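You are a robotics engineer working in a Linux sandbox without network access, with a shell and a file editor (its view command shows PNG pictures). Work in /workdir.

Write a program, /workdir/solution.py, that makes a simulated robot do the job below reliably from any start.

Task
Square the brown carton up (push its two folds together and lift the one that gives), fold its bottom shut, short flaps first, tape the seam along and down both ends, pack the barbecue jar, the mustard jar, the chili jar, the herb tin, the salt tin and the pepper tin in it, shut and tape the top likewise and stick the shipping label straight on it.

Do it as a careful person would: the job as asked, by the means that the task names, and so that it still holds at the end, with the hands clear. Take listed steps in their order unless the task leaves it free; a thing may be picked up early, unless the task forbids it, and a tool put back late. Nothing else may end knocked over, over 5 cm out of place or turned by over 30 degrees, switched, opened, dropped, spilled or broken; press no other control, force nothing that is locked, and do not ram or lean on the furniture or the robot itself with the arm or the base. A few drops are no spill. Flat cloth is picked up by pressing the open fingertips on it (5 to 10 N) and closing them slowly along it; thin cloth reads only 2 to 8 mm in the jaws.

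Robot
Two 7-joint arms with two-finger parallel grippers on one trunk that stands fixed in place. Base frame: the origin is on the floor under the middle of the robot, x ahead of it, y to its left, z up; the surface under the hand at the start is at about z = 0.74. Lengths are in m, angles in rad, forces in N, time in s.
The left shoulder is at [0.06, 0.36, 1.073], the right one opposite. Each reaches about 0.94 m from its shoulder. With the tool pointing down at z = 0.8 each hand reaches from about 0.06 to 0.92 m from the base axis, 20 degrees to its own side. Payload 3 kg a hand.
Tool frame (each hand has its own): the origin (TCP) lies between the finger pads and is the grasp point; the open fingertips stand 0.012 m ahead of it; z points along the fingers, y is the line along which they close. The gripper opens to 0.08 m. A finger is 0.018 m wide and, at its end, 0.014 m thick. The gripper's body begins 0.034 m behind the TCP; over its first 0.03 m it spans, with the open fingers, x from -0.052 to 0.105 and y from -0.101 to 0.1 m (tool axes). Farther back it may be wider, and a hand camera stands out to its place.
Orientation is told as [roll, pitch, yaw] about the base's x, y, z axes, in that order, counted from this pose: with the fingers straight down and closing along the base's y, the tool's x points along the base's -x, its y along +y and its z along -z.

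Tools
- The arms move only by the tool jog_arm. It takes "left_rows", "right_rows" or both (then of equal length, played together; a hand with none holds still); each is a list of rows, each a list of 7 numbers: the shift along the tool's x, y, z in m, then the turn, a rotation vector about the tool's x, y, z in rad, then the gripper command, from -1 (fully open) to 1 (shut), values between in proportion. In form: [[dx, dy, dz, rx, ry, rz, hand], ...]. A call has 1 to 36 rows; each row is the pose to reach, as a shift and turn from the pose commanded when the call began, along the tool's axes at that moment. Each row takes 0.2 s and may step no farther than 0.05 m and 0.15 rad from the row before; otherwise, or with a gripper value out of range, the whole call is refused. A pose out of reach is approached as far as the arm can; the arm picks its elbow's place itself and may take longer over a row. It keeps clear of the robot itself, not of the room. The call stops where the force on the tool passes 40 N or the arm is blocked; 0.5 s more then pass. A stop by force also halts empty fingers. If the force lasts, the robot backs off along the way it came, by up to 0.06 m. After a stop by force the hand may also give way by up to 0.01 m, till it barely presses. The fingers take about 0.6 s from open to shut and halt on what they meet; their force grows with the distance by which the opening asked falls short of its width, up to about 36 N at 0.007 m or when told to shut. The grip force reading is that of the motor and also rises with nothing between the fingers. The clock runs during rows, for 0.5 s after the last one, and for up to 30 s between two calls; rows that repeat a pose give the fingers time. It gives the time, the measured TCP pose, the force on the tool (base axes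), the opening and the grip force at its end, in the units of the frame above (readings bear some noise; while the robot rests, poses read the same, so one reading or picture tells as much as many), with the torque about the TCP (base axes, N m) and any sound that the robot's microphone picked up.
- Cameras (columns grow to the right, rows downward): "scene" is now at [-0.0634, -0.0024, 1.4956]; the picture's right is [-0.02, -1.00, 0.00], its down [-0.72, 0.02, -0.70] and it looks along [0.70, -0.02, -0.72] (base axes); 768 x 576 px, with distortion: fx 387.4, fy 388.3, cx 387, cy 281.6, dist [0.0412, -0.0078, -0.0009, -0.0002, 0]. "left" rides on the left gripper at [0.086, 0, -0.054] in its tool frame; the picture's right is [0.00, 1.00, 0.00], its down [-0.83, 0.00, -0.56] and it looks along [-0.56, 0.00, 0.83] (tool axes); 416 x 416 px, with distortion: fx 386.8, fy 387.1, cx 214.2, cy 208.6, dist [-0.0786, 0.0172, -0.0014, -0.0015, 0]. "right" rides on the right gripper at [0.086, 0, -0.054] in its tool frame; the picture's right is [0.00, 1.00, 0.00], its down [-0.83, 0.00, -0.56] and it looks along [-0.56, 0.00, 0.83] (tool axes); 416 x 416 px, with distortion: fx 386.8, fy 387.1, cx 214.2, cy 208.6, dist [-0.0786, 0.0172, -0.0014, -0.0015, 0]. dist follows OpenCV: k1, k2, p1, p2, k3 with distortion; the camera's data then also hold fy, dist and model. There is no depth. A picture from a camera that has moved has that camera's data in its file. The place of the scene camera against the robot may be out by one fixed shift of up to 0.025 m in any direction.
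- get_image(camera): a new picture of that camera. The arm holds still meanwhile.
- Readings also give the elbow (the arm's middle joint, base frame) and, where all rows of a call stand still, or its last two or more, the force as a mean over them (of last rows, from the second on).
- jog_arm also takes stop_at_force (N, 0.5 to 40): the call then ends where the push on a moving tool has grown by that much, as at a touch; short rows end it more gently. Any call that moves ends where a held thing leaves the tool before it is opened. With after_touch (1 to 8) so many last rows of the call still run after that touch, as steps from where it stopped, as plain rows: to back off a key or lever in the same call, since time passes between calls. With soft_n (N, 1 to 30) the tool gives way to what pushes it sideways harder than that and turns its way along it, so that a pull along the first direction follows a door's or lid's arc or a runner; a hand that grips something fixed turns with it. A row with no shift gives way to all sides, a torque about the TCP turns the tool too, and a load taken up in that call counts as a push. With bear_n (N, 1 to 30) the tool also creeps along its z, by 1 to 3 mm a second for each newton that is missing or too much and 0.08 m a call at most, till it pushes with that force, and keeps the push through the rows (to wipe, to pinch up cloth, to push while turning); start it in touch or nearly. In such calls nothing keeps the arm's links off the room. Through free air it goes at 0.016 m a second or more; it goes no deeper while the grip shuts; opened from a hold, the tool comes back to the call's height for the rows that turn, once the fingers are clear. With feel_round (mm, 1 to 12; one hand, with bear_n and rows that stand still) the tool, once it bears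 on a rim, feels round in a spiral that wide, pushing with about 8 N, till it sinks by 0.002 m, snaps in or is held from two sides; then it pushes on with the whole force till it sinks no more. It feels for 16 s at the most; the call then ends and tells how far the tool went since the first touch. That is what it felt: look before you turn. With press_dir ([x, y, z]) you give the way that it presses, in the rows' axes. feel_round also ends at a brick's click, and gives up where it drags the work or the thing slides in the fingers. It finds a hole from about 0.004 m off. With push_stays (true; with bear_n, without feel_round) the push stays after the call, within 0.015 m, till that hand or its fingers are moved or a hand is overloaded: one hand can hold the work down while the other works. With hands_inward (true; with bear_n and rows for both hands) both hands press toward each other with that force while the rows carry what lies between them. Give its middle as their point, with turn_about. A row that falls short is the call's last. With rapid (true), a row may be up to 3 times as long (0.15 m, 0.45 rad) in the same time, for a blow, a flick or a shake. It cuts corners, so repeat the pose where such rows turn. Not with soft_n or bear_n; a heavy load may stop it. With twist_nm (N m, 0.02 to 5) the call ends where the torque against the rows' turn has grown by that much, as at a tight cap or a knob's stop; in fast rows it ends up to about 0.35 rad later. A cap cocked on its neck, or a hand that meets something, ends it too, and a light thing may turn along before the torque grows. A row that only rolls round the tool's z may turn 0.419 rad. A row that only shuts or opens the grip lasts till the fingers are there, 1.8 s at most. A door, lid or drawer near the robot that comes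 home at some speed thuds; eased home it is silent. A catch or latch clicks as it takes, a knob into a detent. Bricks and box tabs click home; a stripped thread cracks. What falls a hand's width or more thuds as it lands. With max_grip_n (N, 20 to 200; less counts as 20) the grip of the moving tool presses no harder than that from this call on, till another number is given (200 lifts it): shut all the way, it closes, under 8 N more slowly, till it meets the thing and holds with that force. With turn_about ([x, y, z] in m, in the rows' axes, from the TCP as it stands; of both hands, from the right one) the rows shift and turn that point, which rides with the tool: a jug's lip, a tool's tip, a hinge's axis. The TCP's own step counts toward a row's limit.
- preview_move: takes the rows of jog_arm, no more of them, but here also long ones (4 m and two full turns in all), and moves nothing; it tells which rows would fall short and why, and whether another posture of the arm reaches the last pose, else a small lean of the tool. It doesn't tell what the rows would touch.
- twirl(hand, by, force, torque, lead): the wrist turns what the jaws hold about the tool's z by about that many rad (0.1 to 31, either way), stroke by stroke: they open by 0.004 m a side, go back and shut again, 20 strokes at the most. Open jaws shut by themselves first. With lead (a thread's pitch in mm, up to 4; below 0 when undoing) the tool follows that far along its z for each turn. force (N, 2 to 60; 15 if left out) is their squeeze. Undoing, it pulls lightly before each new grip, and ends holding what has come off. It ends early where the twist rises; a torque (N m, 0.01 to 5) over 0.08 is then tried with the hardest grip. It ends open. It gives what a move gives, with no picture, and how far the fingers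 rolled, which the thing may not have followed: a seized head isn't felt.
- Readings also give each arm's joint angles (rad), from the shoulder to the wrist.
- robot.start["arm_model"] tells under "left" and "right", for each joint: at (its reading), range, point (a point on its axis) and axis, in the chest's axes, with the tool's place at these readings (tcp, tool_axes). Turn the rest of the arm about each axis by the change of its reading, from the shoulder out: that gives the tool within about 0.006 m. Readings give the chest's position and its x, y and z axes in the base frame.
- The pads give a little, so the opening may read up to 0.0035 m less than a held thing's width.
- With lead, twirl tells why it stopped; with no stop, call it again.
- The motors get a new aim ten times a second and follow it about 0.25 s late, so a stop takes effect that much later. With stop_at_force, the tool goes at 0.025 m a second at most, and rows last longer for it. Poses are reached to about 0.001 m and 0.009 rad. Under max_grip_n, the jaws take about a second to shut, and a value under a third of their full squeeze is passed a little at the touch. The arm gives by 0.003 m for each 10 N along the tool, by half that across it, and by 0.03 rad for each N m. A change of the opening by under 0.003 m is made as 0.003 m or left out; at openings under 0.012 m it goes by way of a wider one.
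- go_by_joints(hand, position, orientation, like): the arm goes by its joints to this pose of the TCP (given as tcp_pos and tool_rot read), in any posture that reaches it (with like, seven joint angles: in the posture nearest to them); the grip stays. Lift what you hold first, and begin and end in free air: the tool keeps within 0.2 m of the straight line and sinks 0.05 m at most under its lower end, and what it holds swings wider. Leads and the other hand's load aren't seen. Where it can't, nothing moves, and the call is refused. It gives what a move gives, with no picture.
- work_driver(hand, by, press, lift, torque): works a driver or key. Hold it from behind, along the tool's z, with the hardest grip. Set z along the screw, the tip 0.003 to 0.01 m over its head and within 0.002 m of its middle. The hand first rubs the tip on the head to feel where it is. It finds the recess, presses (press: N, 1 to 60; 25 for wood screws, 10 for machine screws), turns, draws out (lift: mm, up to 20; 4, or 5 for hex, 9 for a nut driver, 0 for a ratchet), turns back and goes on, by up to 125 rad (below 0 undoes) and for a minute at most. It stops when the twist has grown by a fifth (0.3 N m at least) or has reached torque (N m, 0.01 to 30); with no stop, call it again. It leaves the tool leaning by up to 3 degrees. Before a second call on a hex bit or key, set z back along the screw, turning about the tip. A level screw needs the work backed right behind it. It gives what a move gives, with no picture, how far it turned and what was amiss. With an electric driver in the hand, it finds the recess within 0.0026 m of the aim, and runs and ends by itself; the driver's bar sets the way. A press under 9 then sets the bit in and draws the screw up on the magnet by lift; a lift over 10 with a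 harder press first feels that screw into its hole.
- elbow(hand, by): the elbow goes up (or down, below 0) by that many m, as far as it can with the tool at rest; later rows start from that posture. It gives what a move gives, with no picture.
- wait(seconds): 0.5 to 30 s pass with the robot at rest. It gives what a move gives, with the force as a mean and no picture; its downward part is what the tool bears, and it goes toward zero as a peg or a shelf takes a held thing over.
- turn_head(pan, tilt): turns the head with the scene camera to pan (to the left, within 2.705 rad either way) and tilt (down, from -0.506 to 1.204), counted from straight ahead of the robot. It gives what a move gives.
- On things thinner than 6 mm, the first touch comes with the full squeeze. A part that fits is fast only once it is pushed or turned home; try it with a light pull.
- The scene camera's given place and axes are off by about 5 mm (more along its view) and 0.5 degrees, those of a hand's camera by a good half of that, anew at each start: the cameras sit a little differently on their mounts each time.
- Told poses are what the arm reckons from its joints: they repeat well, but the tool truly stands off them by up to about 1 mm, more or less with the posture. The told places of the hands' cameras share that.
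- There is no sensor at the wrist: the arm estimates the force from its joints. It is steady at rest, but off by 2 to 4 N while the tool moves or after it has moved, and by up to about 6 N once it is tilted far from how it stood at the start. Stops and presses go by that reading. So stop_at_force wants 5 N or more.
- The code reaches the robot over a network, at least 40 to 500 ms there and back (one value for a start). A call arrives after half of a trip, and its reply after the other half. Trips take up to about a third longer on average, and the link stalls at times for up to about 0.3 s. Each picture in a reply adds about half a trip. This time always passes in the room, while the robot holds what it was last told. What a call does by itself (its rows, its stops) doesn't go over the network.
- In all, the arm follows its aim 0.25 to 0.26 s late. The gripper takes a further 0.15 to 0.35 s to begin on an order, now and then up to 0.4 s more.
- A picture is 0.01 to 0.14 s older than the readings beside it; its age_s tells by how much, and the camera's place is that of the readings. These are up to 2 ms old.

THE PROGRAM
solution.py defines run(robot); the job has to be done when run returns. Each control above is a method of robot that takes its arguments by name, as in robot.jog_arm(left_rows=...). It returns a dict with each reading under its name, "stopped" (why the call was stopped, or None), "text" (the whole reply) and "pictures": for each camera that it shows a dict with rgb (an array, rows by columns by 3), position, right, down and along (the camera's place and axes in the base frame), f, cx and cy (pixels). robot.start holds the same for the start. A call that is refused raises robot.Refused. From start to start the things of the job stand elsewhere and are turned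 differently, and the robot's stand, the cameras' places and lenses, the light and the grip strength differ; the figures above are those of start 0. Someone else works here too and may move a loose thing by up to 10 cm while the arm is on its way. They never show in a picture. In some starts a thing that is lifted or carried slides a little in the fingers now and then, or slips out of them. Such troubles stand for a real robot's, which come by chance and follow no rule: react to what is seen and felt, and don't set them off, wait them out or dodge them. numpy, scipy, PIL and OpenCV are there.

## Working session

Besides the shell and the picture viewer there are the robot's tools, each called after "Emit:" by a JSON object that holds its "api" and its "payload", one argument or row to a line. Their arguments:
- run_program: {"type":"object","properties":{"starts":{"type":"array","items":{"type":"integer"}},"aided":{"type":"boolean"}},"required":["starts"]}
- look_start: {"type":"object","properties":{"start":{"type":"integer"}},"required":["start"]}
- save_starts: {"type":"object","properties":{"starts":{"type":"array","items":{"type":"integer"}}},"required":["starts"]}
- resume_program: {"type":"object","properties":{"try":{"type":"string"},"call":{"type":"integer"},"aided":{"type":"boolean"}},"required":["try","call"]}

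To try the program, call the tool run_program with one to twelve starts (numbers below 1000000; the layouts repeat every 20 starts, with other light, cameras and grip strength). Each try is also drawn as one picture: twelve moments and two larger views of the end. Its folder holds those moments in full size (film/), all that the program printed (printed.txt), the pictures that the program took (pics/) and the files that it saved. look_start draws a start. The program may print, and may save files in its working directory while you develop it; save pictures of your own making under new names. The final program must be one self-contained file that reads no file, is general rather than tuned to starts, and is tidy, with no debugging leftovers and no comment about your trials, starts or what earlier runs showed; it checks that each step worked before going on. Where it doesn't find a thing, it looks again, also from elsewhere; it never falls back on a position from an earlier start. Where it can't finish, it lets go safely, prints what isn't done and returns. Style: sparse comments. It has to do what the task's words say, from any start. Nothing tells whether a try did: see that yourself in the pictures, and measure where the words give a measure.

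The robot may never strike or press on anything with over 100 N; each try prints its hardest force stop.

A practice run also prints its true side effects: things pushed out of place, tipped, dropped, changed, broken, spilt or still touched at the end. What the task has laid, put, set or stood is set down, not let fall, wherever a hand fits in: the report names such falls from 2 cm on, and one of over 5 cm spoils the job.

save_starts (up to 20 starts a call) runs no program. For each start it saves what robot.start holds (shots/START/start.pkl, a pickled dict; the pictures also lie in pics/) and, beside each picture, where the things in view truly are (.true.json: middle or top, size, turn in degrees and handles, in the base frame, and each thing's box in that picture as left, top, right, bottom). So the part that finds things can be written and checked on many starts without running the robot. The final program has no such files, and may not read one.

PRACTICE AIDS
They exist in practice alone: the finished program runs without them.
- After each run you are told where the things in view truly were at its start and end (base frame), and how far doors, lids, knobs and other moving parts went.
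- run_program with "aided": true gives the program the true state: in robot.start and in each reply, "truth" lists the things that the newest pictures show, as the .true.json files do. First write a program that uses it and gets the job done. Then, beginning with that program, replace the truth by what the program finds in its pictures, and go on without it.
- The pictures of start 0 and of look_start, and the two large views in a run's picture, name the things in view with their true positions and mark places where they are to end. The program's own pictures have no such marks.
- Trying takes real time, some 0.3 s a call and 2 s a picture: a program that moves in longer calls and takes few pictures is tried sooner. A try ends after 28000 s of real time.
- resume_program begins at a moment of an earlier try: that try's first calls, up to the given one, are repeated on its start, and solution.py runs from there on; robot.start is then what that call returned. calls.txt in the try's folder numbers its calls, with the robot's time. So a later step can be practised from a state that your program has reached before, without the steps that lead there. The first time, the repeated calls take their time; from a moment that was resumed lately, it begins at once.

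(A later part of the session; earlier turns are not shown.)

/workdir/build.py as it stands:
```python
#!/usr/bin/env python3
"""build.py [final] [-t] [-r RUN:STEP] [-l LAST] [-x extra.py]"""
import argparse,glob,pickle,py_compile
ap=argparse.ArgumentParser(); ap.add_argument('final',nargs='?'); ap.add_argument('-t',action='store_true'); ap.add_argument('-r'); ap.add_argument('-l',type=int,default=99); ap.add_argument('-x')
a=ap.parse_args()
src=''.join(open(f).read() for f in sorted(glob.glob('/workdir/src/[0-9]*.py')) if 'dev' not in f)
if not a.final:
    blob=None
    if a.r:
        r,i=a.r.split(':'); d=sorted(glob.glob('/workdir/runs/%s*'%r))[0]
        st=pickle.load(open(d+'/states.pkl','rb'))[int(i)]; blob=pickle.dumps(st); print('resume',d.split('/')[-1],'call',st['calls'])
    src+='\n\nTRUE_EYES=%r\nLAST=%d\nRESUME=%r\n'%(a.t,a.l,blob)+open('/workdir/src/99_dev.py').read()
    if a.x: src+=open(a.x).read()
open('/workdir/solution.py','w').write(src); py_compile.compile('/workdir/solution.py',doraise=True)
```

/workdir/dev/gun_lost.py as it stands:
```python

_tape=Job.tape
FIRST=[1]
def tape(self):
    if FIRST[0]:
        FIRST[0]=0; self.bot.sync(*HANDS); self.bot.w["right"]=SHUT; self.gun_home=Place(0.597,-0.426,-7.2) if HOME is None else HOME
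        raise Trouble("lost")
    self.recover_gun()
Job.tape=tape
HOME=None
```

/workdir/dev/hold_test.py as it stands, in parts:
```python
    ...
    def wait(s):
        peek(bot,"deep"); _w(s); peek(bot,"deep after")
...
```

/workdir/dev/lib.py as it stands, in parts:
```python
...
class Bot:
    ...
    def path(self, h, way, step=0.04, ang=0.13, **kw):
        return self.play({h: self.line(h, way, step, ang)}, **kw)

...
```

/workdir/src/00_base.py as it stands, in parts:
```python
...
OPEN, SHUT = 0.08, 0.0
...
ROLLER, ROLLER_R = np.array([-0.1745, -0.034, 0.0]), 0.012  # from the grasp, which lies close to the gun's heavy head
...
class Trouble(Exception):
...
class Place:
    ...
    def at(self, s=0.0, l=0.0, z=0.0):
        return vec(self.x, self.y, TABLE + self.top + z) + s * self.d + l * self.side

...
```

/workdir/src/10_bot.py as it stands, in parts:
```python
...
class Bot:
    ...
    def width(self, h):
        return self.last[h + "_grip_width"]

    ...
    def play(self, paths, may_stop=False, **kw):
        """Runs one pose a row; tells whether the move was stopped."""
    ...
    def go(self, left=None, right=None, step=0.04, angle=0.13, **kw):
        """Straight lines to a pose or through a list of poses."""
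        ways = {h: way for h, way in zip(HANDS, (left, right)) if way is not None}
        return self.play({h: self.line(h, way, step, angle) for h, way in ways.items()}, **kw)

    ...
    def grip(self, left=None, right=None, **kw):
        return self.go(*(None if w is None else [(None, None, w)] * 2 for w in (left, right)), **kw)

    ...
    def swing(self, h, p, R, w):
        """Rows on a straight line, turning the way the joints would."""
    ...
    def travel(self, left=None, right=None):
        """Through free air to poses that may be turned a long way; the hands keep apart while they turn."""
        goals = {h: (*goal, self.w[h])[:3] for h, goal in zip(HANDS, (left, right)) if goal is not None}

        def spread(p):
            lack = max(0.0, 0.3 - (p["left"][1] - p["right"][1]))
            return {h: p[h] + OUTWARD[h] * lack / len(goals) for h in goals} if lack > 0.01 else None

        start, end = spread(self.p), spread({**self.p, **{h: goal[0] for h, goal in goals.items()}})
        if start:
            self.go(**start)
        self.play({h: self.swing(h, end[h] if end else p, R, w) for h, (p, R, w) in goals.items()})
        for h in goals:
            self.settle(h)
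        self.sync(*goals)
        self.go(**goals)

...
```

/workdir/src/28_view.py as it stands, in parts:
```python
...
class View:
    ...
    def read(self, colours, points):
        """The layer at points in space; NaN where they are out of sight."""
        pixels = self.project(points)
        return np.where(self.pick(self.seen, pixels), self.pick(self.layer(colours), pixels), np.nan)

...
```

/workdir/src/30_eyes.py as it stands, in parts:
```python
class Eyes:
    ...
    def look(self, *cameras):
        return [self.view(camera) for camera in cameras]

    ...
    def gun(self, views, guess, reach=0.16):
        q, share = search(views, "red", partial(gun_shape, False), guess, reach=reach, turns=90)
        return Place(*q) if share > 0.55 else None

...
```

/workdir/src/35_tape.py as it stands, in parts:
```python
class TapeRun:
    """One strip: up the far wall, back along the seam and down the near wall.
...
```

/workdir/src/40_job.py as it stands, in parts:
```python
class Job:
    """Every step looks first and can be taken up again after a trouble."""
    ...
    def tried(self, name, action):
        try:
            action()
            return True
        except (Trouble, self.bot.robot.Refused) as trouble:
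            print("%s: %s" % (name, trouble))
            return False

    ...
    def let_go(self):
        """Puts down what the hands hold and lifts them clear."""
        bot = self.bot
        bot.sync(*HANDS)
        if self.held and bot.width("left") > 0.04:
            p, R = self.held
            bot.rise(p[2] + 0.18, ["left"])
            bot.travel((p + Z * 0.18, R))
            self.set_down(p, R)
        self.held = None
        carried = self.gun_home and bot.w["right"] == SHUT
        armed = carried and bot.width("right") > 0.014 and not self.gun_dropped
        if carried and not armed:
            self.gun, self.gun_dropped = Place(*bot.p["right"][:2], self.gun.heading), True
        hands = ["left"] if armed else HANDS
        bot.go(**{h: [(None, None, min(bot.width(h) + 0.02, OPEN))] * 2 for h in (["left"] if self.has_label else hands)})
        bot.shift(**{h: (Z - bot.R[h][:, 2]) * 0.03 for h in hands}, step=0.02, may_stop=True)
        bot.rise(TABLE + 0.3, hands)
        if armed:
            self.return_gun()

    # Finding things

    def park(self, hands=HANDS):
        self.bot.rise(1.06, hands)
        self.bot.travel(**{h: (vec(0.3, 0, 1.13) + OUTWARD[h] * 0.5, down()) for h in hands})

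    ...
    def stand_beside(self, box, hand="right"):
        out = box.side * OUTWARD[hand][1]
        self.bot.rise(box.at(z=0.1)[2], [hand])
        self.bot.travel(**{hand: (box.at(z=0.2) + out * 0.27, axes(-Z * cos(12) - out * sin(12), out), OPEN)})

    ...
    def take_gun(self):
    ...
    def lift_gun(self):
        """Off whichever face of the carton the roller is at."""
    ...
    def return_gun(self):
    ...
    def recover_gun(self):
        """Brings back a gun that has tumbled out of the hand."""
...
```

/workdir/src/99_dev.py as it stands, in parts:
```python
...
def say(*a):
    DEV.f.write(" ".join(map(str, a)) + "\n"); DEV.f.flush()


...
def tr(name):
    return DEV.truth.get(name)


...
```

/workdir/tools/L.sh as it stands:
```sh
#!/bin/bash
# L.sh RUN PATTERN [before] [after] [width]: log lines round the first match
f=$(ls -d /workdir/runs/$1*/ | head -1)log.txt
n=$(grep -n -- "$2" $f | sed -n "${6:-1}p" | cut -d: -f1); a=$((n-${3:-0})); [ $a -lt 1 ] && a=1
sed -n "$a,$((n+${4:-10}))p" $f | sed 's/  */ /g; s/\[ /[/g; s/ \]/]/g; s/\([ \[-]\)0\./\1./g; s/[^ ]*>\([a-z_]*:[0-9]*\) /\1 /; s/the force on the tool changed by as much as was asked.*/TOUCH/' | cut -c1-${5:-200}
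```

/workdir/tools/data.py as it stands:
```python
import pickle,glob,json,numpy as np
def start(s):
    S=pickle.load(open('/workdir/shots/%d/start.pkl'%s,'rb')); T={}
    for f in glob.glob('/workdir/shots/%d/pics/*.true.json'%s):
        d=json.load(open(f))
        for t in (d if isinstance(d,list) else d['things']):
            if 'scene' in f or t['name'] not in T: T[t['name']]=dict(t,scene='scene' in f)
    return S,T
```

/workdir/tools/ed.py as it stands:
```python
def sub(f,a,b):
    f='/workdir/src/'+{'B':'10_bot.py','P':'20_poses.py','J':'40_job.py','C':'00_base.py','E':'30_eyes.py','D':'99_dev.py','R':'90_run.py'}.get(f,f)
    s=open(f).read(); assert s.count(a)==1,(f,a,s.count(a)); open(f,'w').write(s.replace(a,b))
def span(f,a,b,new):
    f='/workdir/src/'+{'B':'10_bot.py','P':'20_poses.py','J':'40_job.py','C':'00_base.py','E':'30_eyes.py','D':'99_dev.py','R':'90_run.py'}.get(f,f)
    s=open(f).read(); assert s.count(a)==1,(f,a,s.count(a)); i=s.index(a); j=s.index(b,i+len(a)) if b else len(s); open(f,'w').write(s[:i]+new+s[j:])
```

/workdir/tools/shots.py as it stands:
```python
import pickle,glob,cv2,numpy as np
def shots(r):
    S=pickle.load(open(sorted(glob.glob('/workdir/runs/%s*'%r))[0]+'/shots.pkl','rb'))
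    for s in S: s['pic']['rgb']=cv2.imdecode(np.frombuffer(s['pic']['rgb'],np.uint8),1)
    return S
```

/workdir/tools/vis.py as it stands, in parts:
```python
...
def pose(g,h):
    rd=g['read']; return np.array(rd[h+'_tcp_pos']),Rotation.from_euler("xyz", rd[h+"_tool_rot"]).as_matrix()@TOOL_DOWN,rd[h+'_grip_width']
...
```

```bash
cd /workdir && python3 - <<'E'
import sys; sys.path.insert(0,'tools')
from ed import *
sub('J','''        bot.go(**{h: [(None, None, min(bot.width(h) + 0.02, OPEN))] * 2 for h in (["left"] if self.has_label else hands)})''',
'''        bot.grip(**{h: min(bot.width(h) + 0.02, OPEN) for h in (["left"] if self.has_label else hands)}, max_grip_n=200)''')
E
./build.py -r 075_start41:6 -l 7 -x dev/gun_lost.py
```

```text
resume 075_start41 call 184
```

Emit:
{"api": "resume_program", "payload": {
  "try": "076_start41",
  "call": 225,
  "aided": true
}}

```text
start 41: the program ran to its end; ended at 493 s after 14 calls; force stops 0; side effects: mo gun is still touched; picture: runs/077_start41/film.png
truly, at the start (base frame, m): brown carton middle [0.57, 0.038, 0.742], turned -84.0 degrees; barbecue jar middle [0.436, 0.185, 0.777], turned 87.0 degrees; brown carton inside top [0.525, 0.034, 0.828], turned -84.0 degrees; mustard jar middle [0.772, 0.131, 0.777], turned 60.0 degrees; chili jar middle [0.611, 0.214, 0.777], turned -107.0 degrees; herb tin middle [0.473, 0.407, 0.769], turned 137.0 degrees; salt tin middle [0.515, 0.24, 0.769], turned 163.0 degrees; pepper tin middle [0.654, 0.359, 0.769], turned 146.0 degrees; shipping label middle [0.626, -0.569, 0.815], turned -99.0 degrees; brown carton back bottom flap middle [0.493, -0.14, 0.752], turned to 0.0 degrees (shut 90.0, open 0.0); brown carton right bottom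 flap middle [0.5, -0.174, 0.745], turned to -0.0 degrees (shut 90.0, open 0.0); brown carton back wall middle [0.586, -0.131, 0.752], turned to 178.0 degrees (shut 90.0, open 0.0); brown carton back top flap middle [0.679, -0.122, 0.752], turned to 0.0 degrees (shut 90.0, open 0.0); brown carton front bottom flap middle [0.476, 0.029, 0.742], turned to 0.0 degrees (shut 90.0, open 0.0); brown carton left bottom flap middle [0.477, 0.065, 0.749], turned to 0.0 degrees (shut 90.0, open 0.0); brown carton left wall middle [0.566, 0.073, 0.749], turned to 2.0 degrees (shut 90.0, open 0.0)
truly, at the end (base frame, m): brown carton middle [0.497, 0.036, 0.876], turned -150.0 degrees; barbecue jar middle [0.552, 0.348, 0.777], turned 91.0 degrees; brown carton inside top [0.541, -0.039, 0.921], turned -150.0 degrees; mustard jar middle [0.772, 0.131, 0.777], turned 60.0 degrees; chili jar middle [0.704, 0.229, 0.777], turned -103.0 degrees; herb tin middle [0.473, 0.407, 0.769], turned 137.0 degrees; salt tin middle [0.464, 0.289, 0.769], turned 167.0 degrees; pepper tin middle [0.654, 0.359, 0.769], turned 146.0 degrees; shipping label middle [0.626, -0.569, 0.815], turned -99.0 degrees; red tape gun middle [0.729, -0.342, 1.133], turned 25.0 degrees; brown carton back bottom flap middle [0.565, -0.09, 0.958], turned to 45.3 degrees (shut 90.0, open 0.0); brown carton front bottom flap middle [0.513, 0.01, 0.958], turned to 44.9 degrees (shut 90.0, open 0.0); brown carton right bottom flap middle [0.472, -0.081, 0.924], turned to 88.4 degrees (shut 90.0, open 0.0); brown carton left bottom flap middle [0.606, 0.001, 0.924], turned to 88.4 degrees (shut 90.0, open 0.0); brown carton right wall middle [0.434, -0.101, 0.876], turned to 88.3 degrees (shut 90.0, open 0.0); brown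 carton back wall middle [0.581, -0.116, 0.876], turned to 91.7 degrees (shut 90.0, open 0.0)
truly, parts that move: brown carton back bottom flap turns from 90 (shut) to 0 (open) degrees: 0 at the start, 0 to 90.3 on the way, 45.3 at the end; brown carton right bottom flap turns from 90 (shut) to 0 (open) degrees: -0 at the start, -0 to 90 on the way, 88.4 at the end; brown carton back wall turns from 90 (shut) to 0 (open) degrees: 178 at the start, 91.7 to 178 on the way, 91.7 at the end; brown carton back top flap turns from 90 (shut) to 0 (open) degrees: 0 at the start, 0 to 0 on the way, 0 at the end; brown carton front bottom flap turns from 90 (shut) to 0 (open) degrees: 0 at the start, 0 to 90.3 on the way, 44.9 at the end; brown carton left bottom flap turns from 90 (shut) to 0 (open) degrees: 0 at the start, 0 to 88.4 on the way, 88.4 at the end; brown carton left wall turns from 90 (shut) to 0 (open) degrees: 2 at the start, 2 to 88.3 on the way, 88.3 at the end; brown carton right wall turns from 90 (shut) to 0 (open) degrees: 87.9 at the start, 87.9 to 88.3 on the way, 88.3 at the end
tape the bottom: lost
let go: a move fell short (out of reach)
let go: a move fell short (out of reach)
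let go: a move fell short (out of reach)
FAILED in tape the bottom Trouble('gave up')
```

```bash
cd /workdir && cut -c1-260 runs/077_start41/log.txt | head -30; grep -n "" runs/076_start41/log.txt | sed -n 30,75p | cut -c1-220
```

```text
=== 6 tape the bottom (after call 184)
!! tape the bottom: lost
 185 474.7 attempt:933>tried:923>let_go:952     | l [ 0.483 -0.081 0.941] F[ 0 -3 15] w0.0467 q[ 0.3 0.4 0.5 2. -0.2 0.8 1.5]
 186 476.2 attempt:933>tried:923>let_go:953     | l [ 0.481 -0.079 0.993] F[-1 0 1] w0.0477 q[ 0.3 0.3 0.5 1.9 -0.2 1.  1.4]
 187 477.3 attempt:933>tried:923>let_go:954     | l [ 0.482 -0.08  1.031] F[ 0 2 -1] w0.0476 q[ 0.3 0.2 0.5 1.9 -0.1 1.  1.4]
 188 479.2 let_go:956>return_gun:1456>lift_gun:1451 | r [ 0.713 -0.009 1.166] F[-2 1 -6] w0.0219 q[-0.  0.9 0.5 0.9 0.9 1.7 1.3]
 189 482.6 933>tried:923>let_go:956>return_gun:1458 | r [ 0.712 -0.346 1.167] F[ 1 1 -6] w0.0219 q[-0.4 1.1 0.5 0.4 0.8 2.3 1.3]  >> right hand out of reach, approached as far as the arm can: row 10 (row 10: the arm is stretched; short by 0.036 m and 0.0 rad)
!! let go: a move fell short (out of reach)
 190 484.5 attempt:933>tried:923>let_go:952     | l [ 0.482 -0.08  1.032] F[2 0 1] w0.0677 q[ 0.3 0.2 0.5 1.9 -0.1 1.  1.4]
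 191 486.0 attempt:933>tried:923>let_go:953     | l [ 0.481 -0.08  1.092] F[1 0 0] w0.0677 q[ 0.3 0.2 0.5 1.8 -0.1 1.2 1.4]
 192 487.1 933>tried:923>let_go:956>return_gun:1458 | r [ 0.712 -0.349 1.167] F[ 0 0 -5] w0.0219 q[-0.4 1.1 0.5 0.4 0.8 2.3 1.3]  >> right hand out of reach, approached as far as the arm can: row 1 (row 1: the arm is stretched; short by 0.03 m and 0.0 rad)
!! let go: a move fell short (out of reach)
 193 488.8 attempt:933>tried:923>let_go:952     | l [ 0.481 -0.08  1.092] F[1 0 0] w0.0796 q[ 0.3 0.2 0.5 1.8 -0.1 1.2 1.4]
 194 490.3 attempt:933>tried:923>let_go:953     | l [ 0.482 -0.08  1.152] F[ 0 0 -1] w0.0796 q[ 0.3 0.2 0.5 1.7 -0.1 1.3 1.4]
 195 491.4 933>tried:923>let_go:956>return_gun:1458 | r [ 0.711 -0.352 1.167] F[ 0 1 -5] w0.0219 q[-0.4 1.1 0.5 0.4 0.8 2.3 1.3]  >> right hand out of reach, approached as far as the arm can: row 1 (row 1: the arm is stretched; short by 0.028 m and 0.0 rad)
!! let go: a move fell short (out of reach)
Traceback (most recent call last):
  File "solution.py", line 1824, in run
    raise Trouble("gave up")
<run_path>.Trouble: gave up

!! FAILED in tape the bottom Trouble('gave up')
    bbf=45.3 bw=91.7 fbf=44.9 lbf=88.4 rbf=88.4 rw=88.3
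```

```bash
cd /workdir && cut -c1-200 runs/076_start41/log.txt | head -30; wc -l runs/076_start41/calls.txt; sed -n '222,240p' runs/075_start41/calls.txt | tr '\n' ';'; tools/L.sh 075_start41 '!!' 8 3 230 1; cat dev/gun_look.py
```

```text
=== 6 tape the bottom (after call 184)
 185 473.9 attempt:911>tried:903>tape:1726     | l [ 0.481 -0.08  1.083] F[ 0 -1 -2] w0.0796 q[ 0.3 0.2 0.5 1.8 -0.1 1.2 1.4]
 186 475.9 attempt:911>tried:903>tape:1726>park:939 | l [0.482 0.153 1.082] F[-2 -1 0] w0.0796 q[ 0.1 -0.3 0.3 2.3 0.1 1.1 0.9]
 187 478.7 attempt:911>tried:903>tape:1726>park:939 | l [0.3  0.501 1.123] F[3 0 0] w0.0796 q[-0.1 -1. -0.3 2.7 -0.3 1.4 -0.2]
 188 480.9 attempt:911>tried:903>tape:1726>park:939 | l [0.301 0.5  1.13 ] F[ 0 1 -1] w0.0796 q[-0.8 -0.9 0.2 2.7 0.2 1.4 -0.7]
 189 482.0 attempt:911>tried:903>tape:1726>park:939 | l [0.299 0.5  1.13 ] F[-1 0 0] w0.0796 q[-0.8 -0.9 0.2 2.7 0.2 1.4 -0.7]
 190 485.0 attempt:911>tried:903>tape:1728     | r [ 0.72 -0.17 1.07] F[1 0 1] w0.0605 q[ 0.2 0.4 0.1 1.5 -0.1 1.2 1.4]
 191 486.1 attempt:911>tried:903>tape:1728     | r [ 0.72 -0.171 1.07 ] F[0 0 1] w0.0605 q[ 0.2 0.4 0.1 1.5 -0.1 1.2 1.4]
{'name': 'red tape gun', 'centre': [0.792, -0.125, 0.767], 'size': [0.307, 0.125, 0.058], 'yaw': -62.0, 'tilt': 176, 'foot_top_z': [0.727, 0.808], 'handles': [[0.763, -0.034, 0.761]], 'call': 192}
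 193 490.0 attempt:911>tried:903>tape:1728     | r [ 0.72 -0.17 1.07] F[ 0 -1 1] w0.0605 q[ 0.  0.5 0.3 1.5 -0.2 1.2 -0.2]
 194 491.1 attempt:911>tried:903>tape:1728     | r [ 0.72 -0.17 1.07] F[ 0 -2 1] w0.0605 q[ 0.  0.5 0.3 1.5 -0.2 1.2 -0.2]
{'name': 'red tape gun', 'centre': [0.792, -0.125, 0.767], 'size': [0.307, 0.125, 0.058], 'yaw': -62.0, 'tilt': 176, 'foot_top_z': [0.727, 0.808], 'handles': [[0.763, -0.034, 0.761]], 'call': 195}
 196 493.6 attempt:911>tried:903>tape:1728     | r [ 0.66 -0.199 1.07 ] F[ 1 -2 0] w0.0605 q[ 0.  0.2 0.3 1.8 -0.1 1.1 0.3]
 197 494.7 attempt:911>tried:903>tape:1728     | r [ 0.66 -0.2  1.07] F[ 1 -2 0] w0.0605 q[ 0.  0.2 0.3 1.8 -0.1 1.1 0.3]
{'name': 'red tape gun', 'centre': [0.792, -0.125, 0.767], 'size': [0.307, 0.125, 0.058], 'yaw': -62.0, 'tilt': 176, 'foot_top_z': [0.727, 0.808], 'handles': [[0.763, -0.034, 0.761]], 'call': 195}
 199 499.1 attempt:911>tried:903>tape:1729>park:939 | l [0.3 0.5 1.13] F[-1 -1 1] w0.0796 q[-0.8 -0.9 0.2 2.7 0.2 1.4 -0.7] | r [ 0.301 -0.5  1.131] F[-1 0 0] w0.0605 q[-0.3 -0.9 -0.2 2.7 -0.1 1.4 -0.
 200 501.8 attempt:911>tried:903>tape:1729>park:939 | r [ 0.3 -0.5  1.13] F[ 1 -1 1] w0.0605 q[-0.8 -0.9 0.2 2.7 0.2 1.4 -0.7]
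 201 502.9 attempt:911>tried:903>tape:1729>park:939 | l [0.299 0.5  1.129] F[ 0 -1 1] w0.0796 q[-0.8 -0.9 0.2 2.7 0.2 1.4 -0.7] | r [ 0.3 -0.5  1.13] F[ 1 -1 1] w0.0605 q[-0.8 -0.9 0.2 2.7 0.2 1.4 -0.
!! END tape the bottom
243 runs/076_start41/calls.txt
222 463.2 s jog_arm;223 466.1 s jog_arm;224 469.9 s jog_arm;225 472.1 s jog_arm;226 474.2 s jog_arm;227 475.7 s jog_arm;228 477.0 s jog_arm;229 478.0 s jog_arm;230 479.5 s jog_arm;231 485.3 s jog_arm;232 487.1 s go_by_joints;233 488.2 s jog_arm;234 488.6 s get_image;235 489.2 s get_image;236 491.3 s jog_arm;237 492.6 s jog_arm;238 493.8 s jog_arm;239 497.1 s jog_arm;240 498.6 s jog_arm; 218 456.0 seek:940 | r [.581 -.393 .99] F[0 -1 0] w0.0600 q[-.3 . .3 2.3 -. .9 .1]
 see gun [.601 -.395 -6.67] S0.98 .98 
 220 458.5 grip_gun:1372 | r [.601 -.393 .815] F[1 -1 0] w0.0600 q[-.2 .4 .1 2.4 -.4 .1 .3]
 221 461.2 grip_gun:1373 | r [.6 -.394 .769] F[1 -1 0] w0.0600 q[-.1 .5 . 2.3 -.4 -. .4]
 222 463.2 grip_gun:1374 | r [.6 -.395 .769] F[2 -2 2] w0.0219 q[-.1 .5 -. 2.3 -.4 -. .4]
 223 466.1 take_gun:1399 | r [.6 -.395 1.06] F[0 0 -4] w0.0219 q[-.4 -.1 .3 2.3 . .7 .]
 224 469.9 tape:1478 | r [.686 -.381 1.138] F[0 0 -5] w0.0219 q[-.5 .9 .4 .9 .8 2.2 1.1]
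 225 472.1 tape:1478 | r [.685 -.148 1.136] F[0 1 1] w0.0000 q[-.3 .7 .4 1.2 .9 1.8 1.1] >> heard: thud >> stopped in row 7 (right hand): the held thing left the tool; the commanded pose is now the measured one
!! tape the bottom: a move fell short (stopped in row 7 (right hand): the held thing left the tool; the commanded pose is now the measured one)
 226 474.2 let_go:925 | l [.483 -.081 .941] F[1 -3 15] w0.0467 q[.3 .4 .5 2. -.2 .8 1.5] | r [.685 -.149 1.136] F[1 2 0] w0.0200 q[-.3 .7 .4 1.2 .9 1.8 1.1]
 227 475.7 let_go:926 | l [.481 -.079 .993] F[1 1 1] w0.0477 q[.3 .3 .5 1.9 -.2 1. 1.4] | r [.701 -.174 1.173] F[-1 1 -2] w0.0200 q[-.3 .8 .4 1.1 .9 1.9 1.2]
 228 477.0 let_go:927 | l [.481 -.08 1.032] F[0 0 1] w0.0476 q[.3 .2 .5 1.9 -.1 1. 1.4]

def tape(self):
    bot=self.bot
    bot.sync(*HANDS); bot.w["right"]=0.06
    bot.shift(left=Z*0.15); self.park(["left"])
    for p,yaw in (((0.72,-0.17),-60),((0.72,-0.17),30),((0.66,-0.2),0)):
        bot.travel(right=(vec(*p,TABLE+0.33),down(yaw),0.06)); self.eyes.look("right"); say(tr("red tape gun"))
    self.park(); self.eyes.look("scene")
Job.tape=tape
```

```bash
cd /workdir && python3 - <<'E'
import sys; sys.path.insert(0,'tools')
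from ed import *
sub('J','''        if armed:
            self.return_gun()
''','''        if armed:
            self.lift_gun()
            self.park(["left"])
            self.return_gun()
''')
sub('B','''            self.go(**start)
''','''            self.go(**start, may_stop=True)
''')
E
cat > dev/gun_drop.py <<'E'

# drops the gun at several points of its way and recovers it
DROPS=%s
def tape(self):
    bot=self.bot
    for kind,share in DROPS:
        say("##### drop",kind,share)
        def go():
            self.recover_gun()
            self.stand_beside(self.box); self.park(["left"])
            self.take_gun()
            strip=TapeRun(bot,self.box); wall=strip.END+ROLLER_R
            if kind=="lift":
                bot.go(right=self.gun.at(z=share))
            elif kind=="far":
                rows=bot.swing("right",*strip.pose(wall+0.012,0.03,85,0,90)); bot.play({"right":rows[:max(1,int(len(rows)*share))]})
            else:
                rows=bot.swing("right",*strip.pose(-0.16,0.06,60,0,-90)); bot.play({"right":rows[:max(1,int(len(rows)*share))]})
            bot.grip(right=0.05); bot.wait(2); bot.grip(right=SHUT)
            raise Trouble("injected")
        self.tried("drop",go); self.tried("let go",self.let_go)
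        ok=self.attempt("tidy",self.tidy_gun)
        self.park(); self.eyes.look("scene"); t=tr("red tape gun"); say("##### result",ok,t and (t["centre"],t["yaw"],t.get("tilt")),"box",tr("brown carton inside")["top"])
        if not ok: raise Trouble("stop")
Job.tape=tape
Job.attempt0=Job.attempt
def attempt(self,name,step):
    if name=="tape the bottom": step(); return True
    return self.attempt0(name,step)
Job.attempt=attempt
E
cat > tools/drop.sh <<'E'
#!/bin/bash
# drop.sh RUN 'DROPS'
python3 -c "import sys;open('/workdir/dev/_d.py','w').write(open('/workdir/dev/gun_drop.py').read()%sys.argv[1])" "$2"
cd /workdir; ./build.py -r $1:6 -l 6 -x dev/_d.py
E
chmod +x tools/drop.sh; tools/drop.sh 075_start41 '[("lift",0.3),("far",0.4),("far",0.75)]'; grep -n "=== 6" runs/075_start41/log.txt
```

```text
resume 075_start41 call 184
191:=== 6 tape the bottom (after call 184)
```

Emit:
{"api": "resume_program", "payload": {
  "try": "076_start41",
  "call": 184,
  "aided": true
}}

```text
start 41: the program ran to its end; ended at 804 s after 224 calls; force stops 0; side effects: none; picture: runs/078_start41/film.png
truly, at the start (base frame, m): brown carton middle [0.57, 0.038, 0.742], turned -84.0 degrees; barbecue jar middle [0.436, 0.185, 0.777], turned 87.0 degrees; brown carton inside top [0.525, 0.034, 0.828], turned -84.0 degrees; mustard jar middle [0.772, 0.131, 0.777], turned 60.0 degrees; chili jar middle [0.611, 0.214, 0.777], turned -107.0 degrees; herb tin middle [0.473, 0.407, 0.769], turned 137.0 degrees; salt tin middle [0.515, 0.24, 0.769], turned 163.0 degrees; pepper tin middle [0.654, 0.359, 0.769], turned 146.0 degrees; shipping label middle [0.626, -0.569, 0.815], turned -99.0 degrees; brown carton back bottom flap middle [0.493,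 -0.14, 0.752], turned to 0.0 degrees (shut 90.0, open 0.0); brown carton right bottom flap middle [0.5, -0.174, 0.745], turned to -0.0 degrees (shut 90.0, open 0.0); brown carton back wall middle [0.586, -0.131, 0.752], turned to 178.0 degrees (shut 90.0, open 0.0); brown carton back top flap middle [0.679, -0.122, 0.752], turned to 0.0 degrees (shut 90.0, open 0.0); brown carton front bottom flap middle [0.476, 0.029, 0.742], turned to 0.0 degrees (shut 90.0, open 0.0); brown carton left bottom flap middle [0.477, 0.065, 0.749], turned to 0.0 degrees (shut 90.0, open 0.0); brown carton left wall middle [0.566, 0.073, 0.749], turned to 2.0 degrees (shut 90.0, open 0.0)
truly, at the end (base frame, m): brown carton middle [0.476, 0.09, 0.876], turned -159.0 degrees; barbecue jar middle [0.552, 0.348, 0.777], turned 91.0 degrees; brown carton inside top [0.508, 0.009, 0.921], turned -159.0 degrees; mustard jar middle [0.772, 0.131, 0.777], turned 60.0 degrees; chili jar middle [0.704, 0.229, 0.777], turned -103.0 degrees; herb tin middle [0.473, 0.407, 0.769], turned 137.0 degrees; salt tin middle [0.464, 0.289, 0.769], turned 167.0 degrees; pepper tin middle [0.654, 0.359, 0.769], turned 146.0 degrees; shipping label middle [0.626, -0.569, 0.815], turned -99.0 degrees
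truly, parts that move: brown carton back bottom flap turns from 90 (shut) to 0 (open) degrees: 0 at the start, -110.1 to 87.3 on the way, 42 at the end; brown carton right bottom flap turns from 90 (shut) to 0 (open) degrees: -0 at the start, -0.1 to 101.1 on the way, 88.5 at the end; brown carton back wall turns from 90 (shut) to 0 (open) degrees: 178 at the start, 47 to 178 on the way, 91.9 at the end; brown carton back top flap turns from 90 (shut) to 0 (open) degrees: 0 at the start, -0.5 to 2 on the way, -0.5 at the end; brown carton front bottom flap turns from 90 (shut) to 0 (open) degrees: 0 at the start, -111.2 to 88.5 on the way, 42.9 at the end; brown carton left bottom flap turns from 90 (shut) to 0 (open) degrees: 0 at the start, 0 to 101.8 on the way, 88.5 at the end; brown carton left wall turns from 90 (shut) to 0 (open) degrees: 2 at the start, 2 to 133 on the way, 88.1 at the end; brown carton left top flap turns from 90 (shut) to 0 (open) degrees: 0 at the start, 0 to 0 on the way, -0 at the end
drop: injected
drop: injected
tidy: can't find the tape gun
tidy: can't find the tape gun
tidy: can't find the tape gun
tidy: can't find the tape gun
FAILED in tape the bottom Trouble('stop')
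```

```bash
cd /workdir && grep -E "#####|see|!!|thud" runs/078_start41/log.txt | cut -c1-230 | head -50; cat tools/vis.py
```

```text
##### drop lift 0.3
 191 412.7 3>take_gun:1435>find_label:1057>seek:969 | r [ 0.585 -0.564 0.994] F[0 1 0] w0.0600 q[-0.1 0.1 -0.2 2.1 0.  0.9 -0.3]
 192 414.5 3>take_gun:1435>find_label:1057>seek:969 | r [ 0.586 -0.564 0.995] F[0 0 1] w0.0600 q[-0.5 0.1 0.2 2.1 -0.  0.9 -0.2]
 193 415.6 3>take_gun:1435>find_label:1057>seek:969 | r [ 0.587 -0.564 0.995] F[0 0 0] w0.0600 q[-0.5 0.1 0.2 2.1 -0.  0.9 -0.2]
   see label  [ 0.626 -0.571 -8.339] L0.67 S0.73 0.73 err 1 mm 0.7 deg 
 195 418.0 923>take_gun:1436>find_gun:1043>seek:969 | r [ 0.576 -0.424 0.989] F[ 1 -1 1] w0.0600 q[-0.4 0.  0.3 2.3 -0.  0.8 0. ]
 196 419.1 923>take_gun:1436>find_gun:1043>seek:969 | r [ 0.578 -0.424 0.99 ] F[2 0 2] w0.0600 q[-0.4 0.  0.3 2.3 -0.  0.9 0. ]
   see gun  [ 0.596 -0.429 -7.131] S0.99 0.99 err 1 mm 0.9 deg 
 203 431.1 923>take_gun:1440>find_gun:1043>seek:969 | r [ 0.601 -0.396 0.96 ] F[ 0 -1 0] w0.0600 q[-0.3 0.1 0.3 2.2 -0.  0.8 0.1]
 204 432.1 923>take_gun:1440>find_gun:1043>seek:969 | r [ 0.582 -0.393 0.99 ] F[ 0 -1 -2] w0.0600 q[-0.3 0.  0.3 2.3 -0.  0.8 0.1]
 205 433.2 923>take_gun:1440>find_gun:1043>seek:969 | r [ 0.58 -0.393 0.99 ] F[ 0 0 -1] w0.0600 q[-0.3 0.  0.3 2.3 -0.  0.9 0.1]
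   see gun  [ 0.601 -0.396 -6.484] S0.98 0.98 err 1 mm 0.5 deg 
 212 446.2 attempt:1867>tape:1860>tried:923     | r [ 0.6  -0.396 1.04 ] F[ 0 -2 0] w0.0499 q[-0.4 -0.1 0.3 2.3 0.  0.6 0. ]  >> heard: thud
!! drop: injected
 219 458.1 _gun:1529>find_dropped_gun:1050>seek:969 | r [ 0.51 -0.399 1.071] F[0 0 1] w0.0600 q[-0.3 -0.3 0.2 2.4 0.1 1. -0.2]
 220 459.2 _gun:1529>find_dropped_gun:1050>seek:969 | r [ 0.51 -0.4  1.069] F[ 1 -1 1] w0.0600 q[-0.3 -0.3 0.2 2.4 0.1 1.1 -0.2]
   see dropped_gun  [ 0.6   -0.413 -6.839] L0.69 S0.63 0.63 err 2 mm 0.2 deg  False | {'centre': [0.637, -0.399, 0.769], 'yaw': -7.0, 'tilt': 0, 'call': 221}
 222 462.0 923>tidy_gun:1547>find_gun:1043>seek:969 | r [ 0.579 -0.412 0.989] F[ 0 -1 1] w0.0600 q[-0.4 0.  0.3 2.3 -0.  0.9 0. ]
 223 463.1 923>tidy_gun:1547>find_gun:1043>seek:969 | r [ 0.581 -0.411 0.99 ] F[-1 -1 0] w0.0600 q[-0.4 0.  0.3 2.3 -0.  0.8 0. ]
   see gun  [ 0.601 -0.413 -6.768] S0.99 0.99 err 1 mm 0.2 deg 
##### result True ([0.637, -0.399, 0.769], -7.0, 0) box [0.544, -0.043, 0.921]
##### drop far 0.4
 233 480.6 3>take_gun:1435>find_label:1057>seek:969 | r [ 0.584 -0.564 0.995] F[0 0 0] w0.0600 q[-0.1 0.1 -0.3 2.1 0.1 0.9 -0.2]
 234 482.5 3>take_gun:1435>find_label:1057>seek:969 | r [ 0.587 -0.565 0.995] F[1 0 0] w0.0600 q[-0.5 0.1 0.2 2.1 -0.  0.9 -0.2]
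 235 483.6 3>take_gun:1435>find_label:1057>seek:969 | r [ 0.587 -0.565 0.995] F[ 0 -1 0] w0.0600 q[-0.5 0.1 0.2 2.1 -0.  0.9 -0.2]
   see label  [ 0.626 -0.571 -8.385] L0.67 S0.71 0.71 err 1 mm 0.6 deg 
 237 485.9 923>take_gun:1436>find_gun:1043>seek:969 | r [ 0.581 -0.41  0.989] F[ 0 -1 0] w0.0600 q[-0.4 0.  0.3 2.3 -0.  0.9 0. ]
 238 487.0 923>take_gun:1436>find_gun:1043>seek:969 | r [ 0.581 -0.41  0.99 ] F[ 0 -2 0] w0.0600 q[-0.4 0.  0.3 2.3 -0.  0.9 0. ]
   see gun  [ 0.601 -0.413 -6.793] S0.99 0.99 err 1 mm 0.2 deg 
 245 498.9 923>take_gun:1440>find_gun:1043>seek:969 | r [ 0.602 -0.396 0.96 ] F[-1 0 0] w0.0600 q[-0.4 0.1 0.3 2.2 -0.1 0.8 0.1]
 246 500.0 923>take_gun:1440>find_gun:1043>seek:969 | r [ 0.583 -0.394 0.991] F[ 2 -1 0] w0.0600 q[-0.4 0.  0.3 2.3 -0.  0.8 0.1]
 247 501.1 923>take_gun:1440>find_gun:1043>seek:969 | r [ 0.583 -0.393 0.99 ] F[ 0 -1 2] w0.0600 q[-0.4 0.  0.3 2.3 -0.  0.9 0.1]
   see gun  [ 0.603 -0.396 -6.371] S0.99 0.99 err 1 mm 0.6 deg 
 254 515.4 attempt:1867>tape:1860>tried:923     | r [ 0.632 -0.251 1.086] F[ 1 -1 0] w0.0499 q[-0.3 0.1 0.4 2.  0.4 1.1 0.4]  >> heard: thud
!! drop: injected
 261 527.5 _gun:1529>find_dropped_gun:1050>seek:969 | r [ 0.542 -0.254 1.07 ] F[ 1 -1 1] w0.0600 q[-0.2 -0.2 0.4 2.3 0.1 1.  0.2]
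 262 528.8 _gun:1529>find_dropped_gun:1050>seek:969 | r [ 0.541 -0.255 1.07 ] F[1 0 1] w0.0600 q[-0.2 -0.2 0.4 2.3 0.1 1.  0.2]
   see dropped_gun  NONE L0.65 S0.29 0.29   None | {'centre': [0.617, -0.265, 0.786], 'yaw': -32.0, 'tilt': 90, 'call': 263}
 264 532.3 _gun:1529>find_dropped_gun:1050>seek:974 | r [ 0.541 -0.254 1.189] F[ 1 -2 0] w0.0600 q[-0.3 -0.2 0.4 2.  0.1 1.4 0.1]
   see dropped_gun  NONE L0.54 S0.29 0.29   None | {'centre': [0.617, -0.265, 0.786], 'yaw': -32.0, 'tilt': 90, 'call': 265}
 266 537.5 >find_dropped_gun:1050>seek:977>park:964 | r [ 0.299 -0.5  1.13 ] F[0 0 1] w0.0600 q[-0.4 -0.9 -0.1 2.7 -0.1 1.4 -0.5]
 267 539.3 >find_dropped_gun:1050>seek:977>park:964 | r [ 0.3  -0.499 1.131] F[0 0 0] w0.0600 q[-0.4 -0.9 -0.1 2.7 -0.1 1.4 -0.5]
   see dropped_gun  NONE L0.54 S0.39 0.39   None | {'centre': [0.617, -0.265, 0.786], 'yaw': -32.0, 'tilt': 90, 'call': 265}
 269 543.7 _gun:1529>find_dropped_gun:1050>seek:969 | r [ 0.542 -0.253 1.071] F[-1 -1 0] w0.0600 q[-0.2 -0.2 0.4 2.2 0.1 1.1 0.2]
 270 544.9 _gun:1529>find_dropped_gun:1050>seek:969 | r [ 0.543 -0.255 1.07 ] F[-1 1 1] w0.0600 q[-0.2 -0.2 0.4 2.3 0.1 1.  0.1]
   see dropped_gun  NONE L0.64 S0.28 0.28   None | {'centre': [0.617, -0.265, 0.786], 'yaw': -32.0, 'tilt': 90, 'call': 271}
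 272 548.5 _gun:1529>find_dropped_gun:1050>seek:974 | r [ 0.542 -0.256 1.19 ] F[ 1 -1 0] w0.0600 q[-0.2 -0.2 0.4 2.  0.1 1.4 0.1]
   see dropped_gun  NONE L0.52 S0.28 0.28   None | {'centre': [0.617, -0.265, 0.786], 'yaw': -32.0, 'tilt': 90, 'call': 273}
 274 553.7 >find_dropped_gun:1050>seek:977>park:964 | r [ 0.302 -0.502 1.128] F[ 0 -2 0] w0.0600 q[-0.4 -0.9 -0.1 2.7 -0.1 1.4 -0.5]
 275 555.5 >find_dropped_gun:1050>seek:977>park:964 | r [ 0.299 -0.5  1.13 ] F[0 0 1] w0.0600 q[-0.4 -0.9 -0.1 2.7 -0.1 1.4 -0.5]
"""offline helpers: the program's namespace and true models"""
import sys,glob,pickle; sys.path.insert(0,'/workdir/tools')
from shots import *
from data import start
from PIL import Image
exec(''.join(open(f).read() for f in sorted(glob.glob('/workdir/src/[0-9]*.py')) if 'dev' not in f and '90_' not in f))
np.set_printoptions(precision=3,suppress=True,linewidth=200)
def T(s): return {t['name']:t for t in s['truth'] or []}
def grid(ims,n=5,size=312,out='v/a.png'):
    ims=[cv2.resize(i,(size,int(size*i.shape[0]/i.shape[1])),interpolation=cv2.INTER_AREA) for i in ims]
    ims+=[np.zeros_like(ims[0])]*(-len(ims)%n)
    Image.fromarray(np.vstack([np.hstack(ims[k:k+n]) for k in range(0,len(ims),n)])).save('/workdir/'+out)
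from functools import partial
FING=lattice(both(.012),(-.001,.03),(-.03,.013))
def pose(g,h):
    rd=g['read']; return np.array(rd[h+'_tcp_pos']),Rotation.from_euler("xyz", rd[h+"_tool_rot"]).as_matrix()@TOOL_DOWN,rd[h+'_grip_width']
def calib(S):
    W={};SH={h:[] for h in HANDS}
    for g in S:
        h=g['cam']; W.setdefault(h,whiteness(g['pic']['rgb']))
        if h!='scene' and pose(g,h)[2]>0.074:
            v=View(g['pic'],W[h],np.zeros(3)); parts=finger_shape(*pose(g,h),PAD_OUTLINE)
            q,sh=fit([v],'dark',lambda *t:[p-np.array(t)@v.axes for p in parts],(0,0,0),(.004,.004,.006)); SH[h].append([*q,sh])
    return W,{h:np.array(a) for h,a in SH.items()}
def draw(v,P,col='card, tape'):
    im=(np.clip(v.rgb*200,0,255)).astype(np.uint8); im[...,2]=np.maximum(im[...,2]*.6,v.layer(col)*160); im[v.seen==0]//=2
    mix,n=v.outline(P)
    for p in mix@v.project(np.vstack(P)): cv2.circle(im,tuple(int(a) for a in p.round()),1,(0,255,0),-1)
    return im
RUNS=['053_start0','053_start4','053_start6','053_start9','047_start11']
def groups(r):
    S=shots(r); W,SH=calib(S); C={h:np.median(a[a[:,3]>=np.median(a[:,3]),:3],0) for h,a in SH.items()}; k=0
    while k<len(S):
        s=S[k]; grp=[s]
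        if k+1<len(S) and S[k+1].get('what')==s.get('what') and S[k+1]['call']==s['call']+1: grp.append(S[k+1])
        k+=len(grp); t={}
        for g in grp: t.update(T(g))
        if s['cam']=='scene' or 'what' not in s: continue
        yield s,t,[View(g['pic'],W[g['cam']],C[g['cam']],finger_shape(*pose(g,g['cam']),FING)) for g in grp]
def views_of(S,calls):
    out=[]
    for g in S:
        if g['call'] in calls:
            h=g['cam']; src=next((k for k in S if k['call']>=g['call'] and 'shifts' in k),None)
            sh=sorted(src['shifts'][h]); sh=np.median(sh[len(sh)//2:] or [(0,0,0,0)],0)[1:]
            out.append(View(g['pic'],src['white'].get(h,whiteness(g['pic']['rgb'])),sh,finger_shape(*pose(g,h),FING) if h!='scene' else ()))
    return out
```

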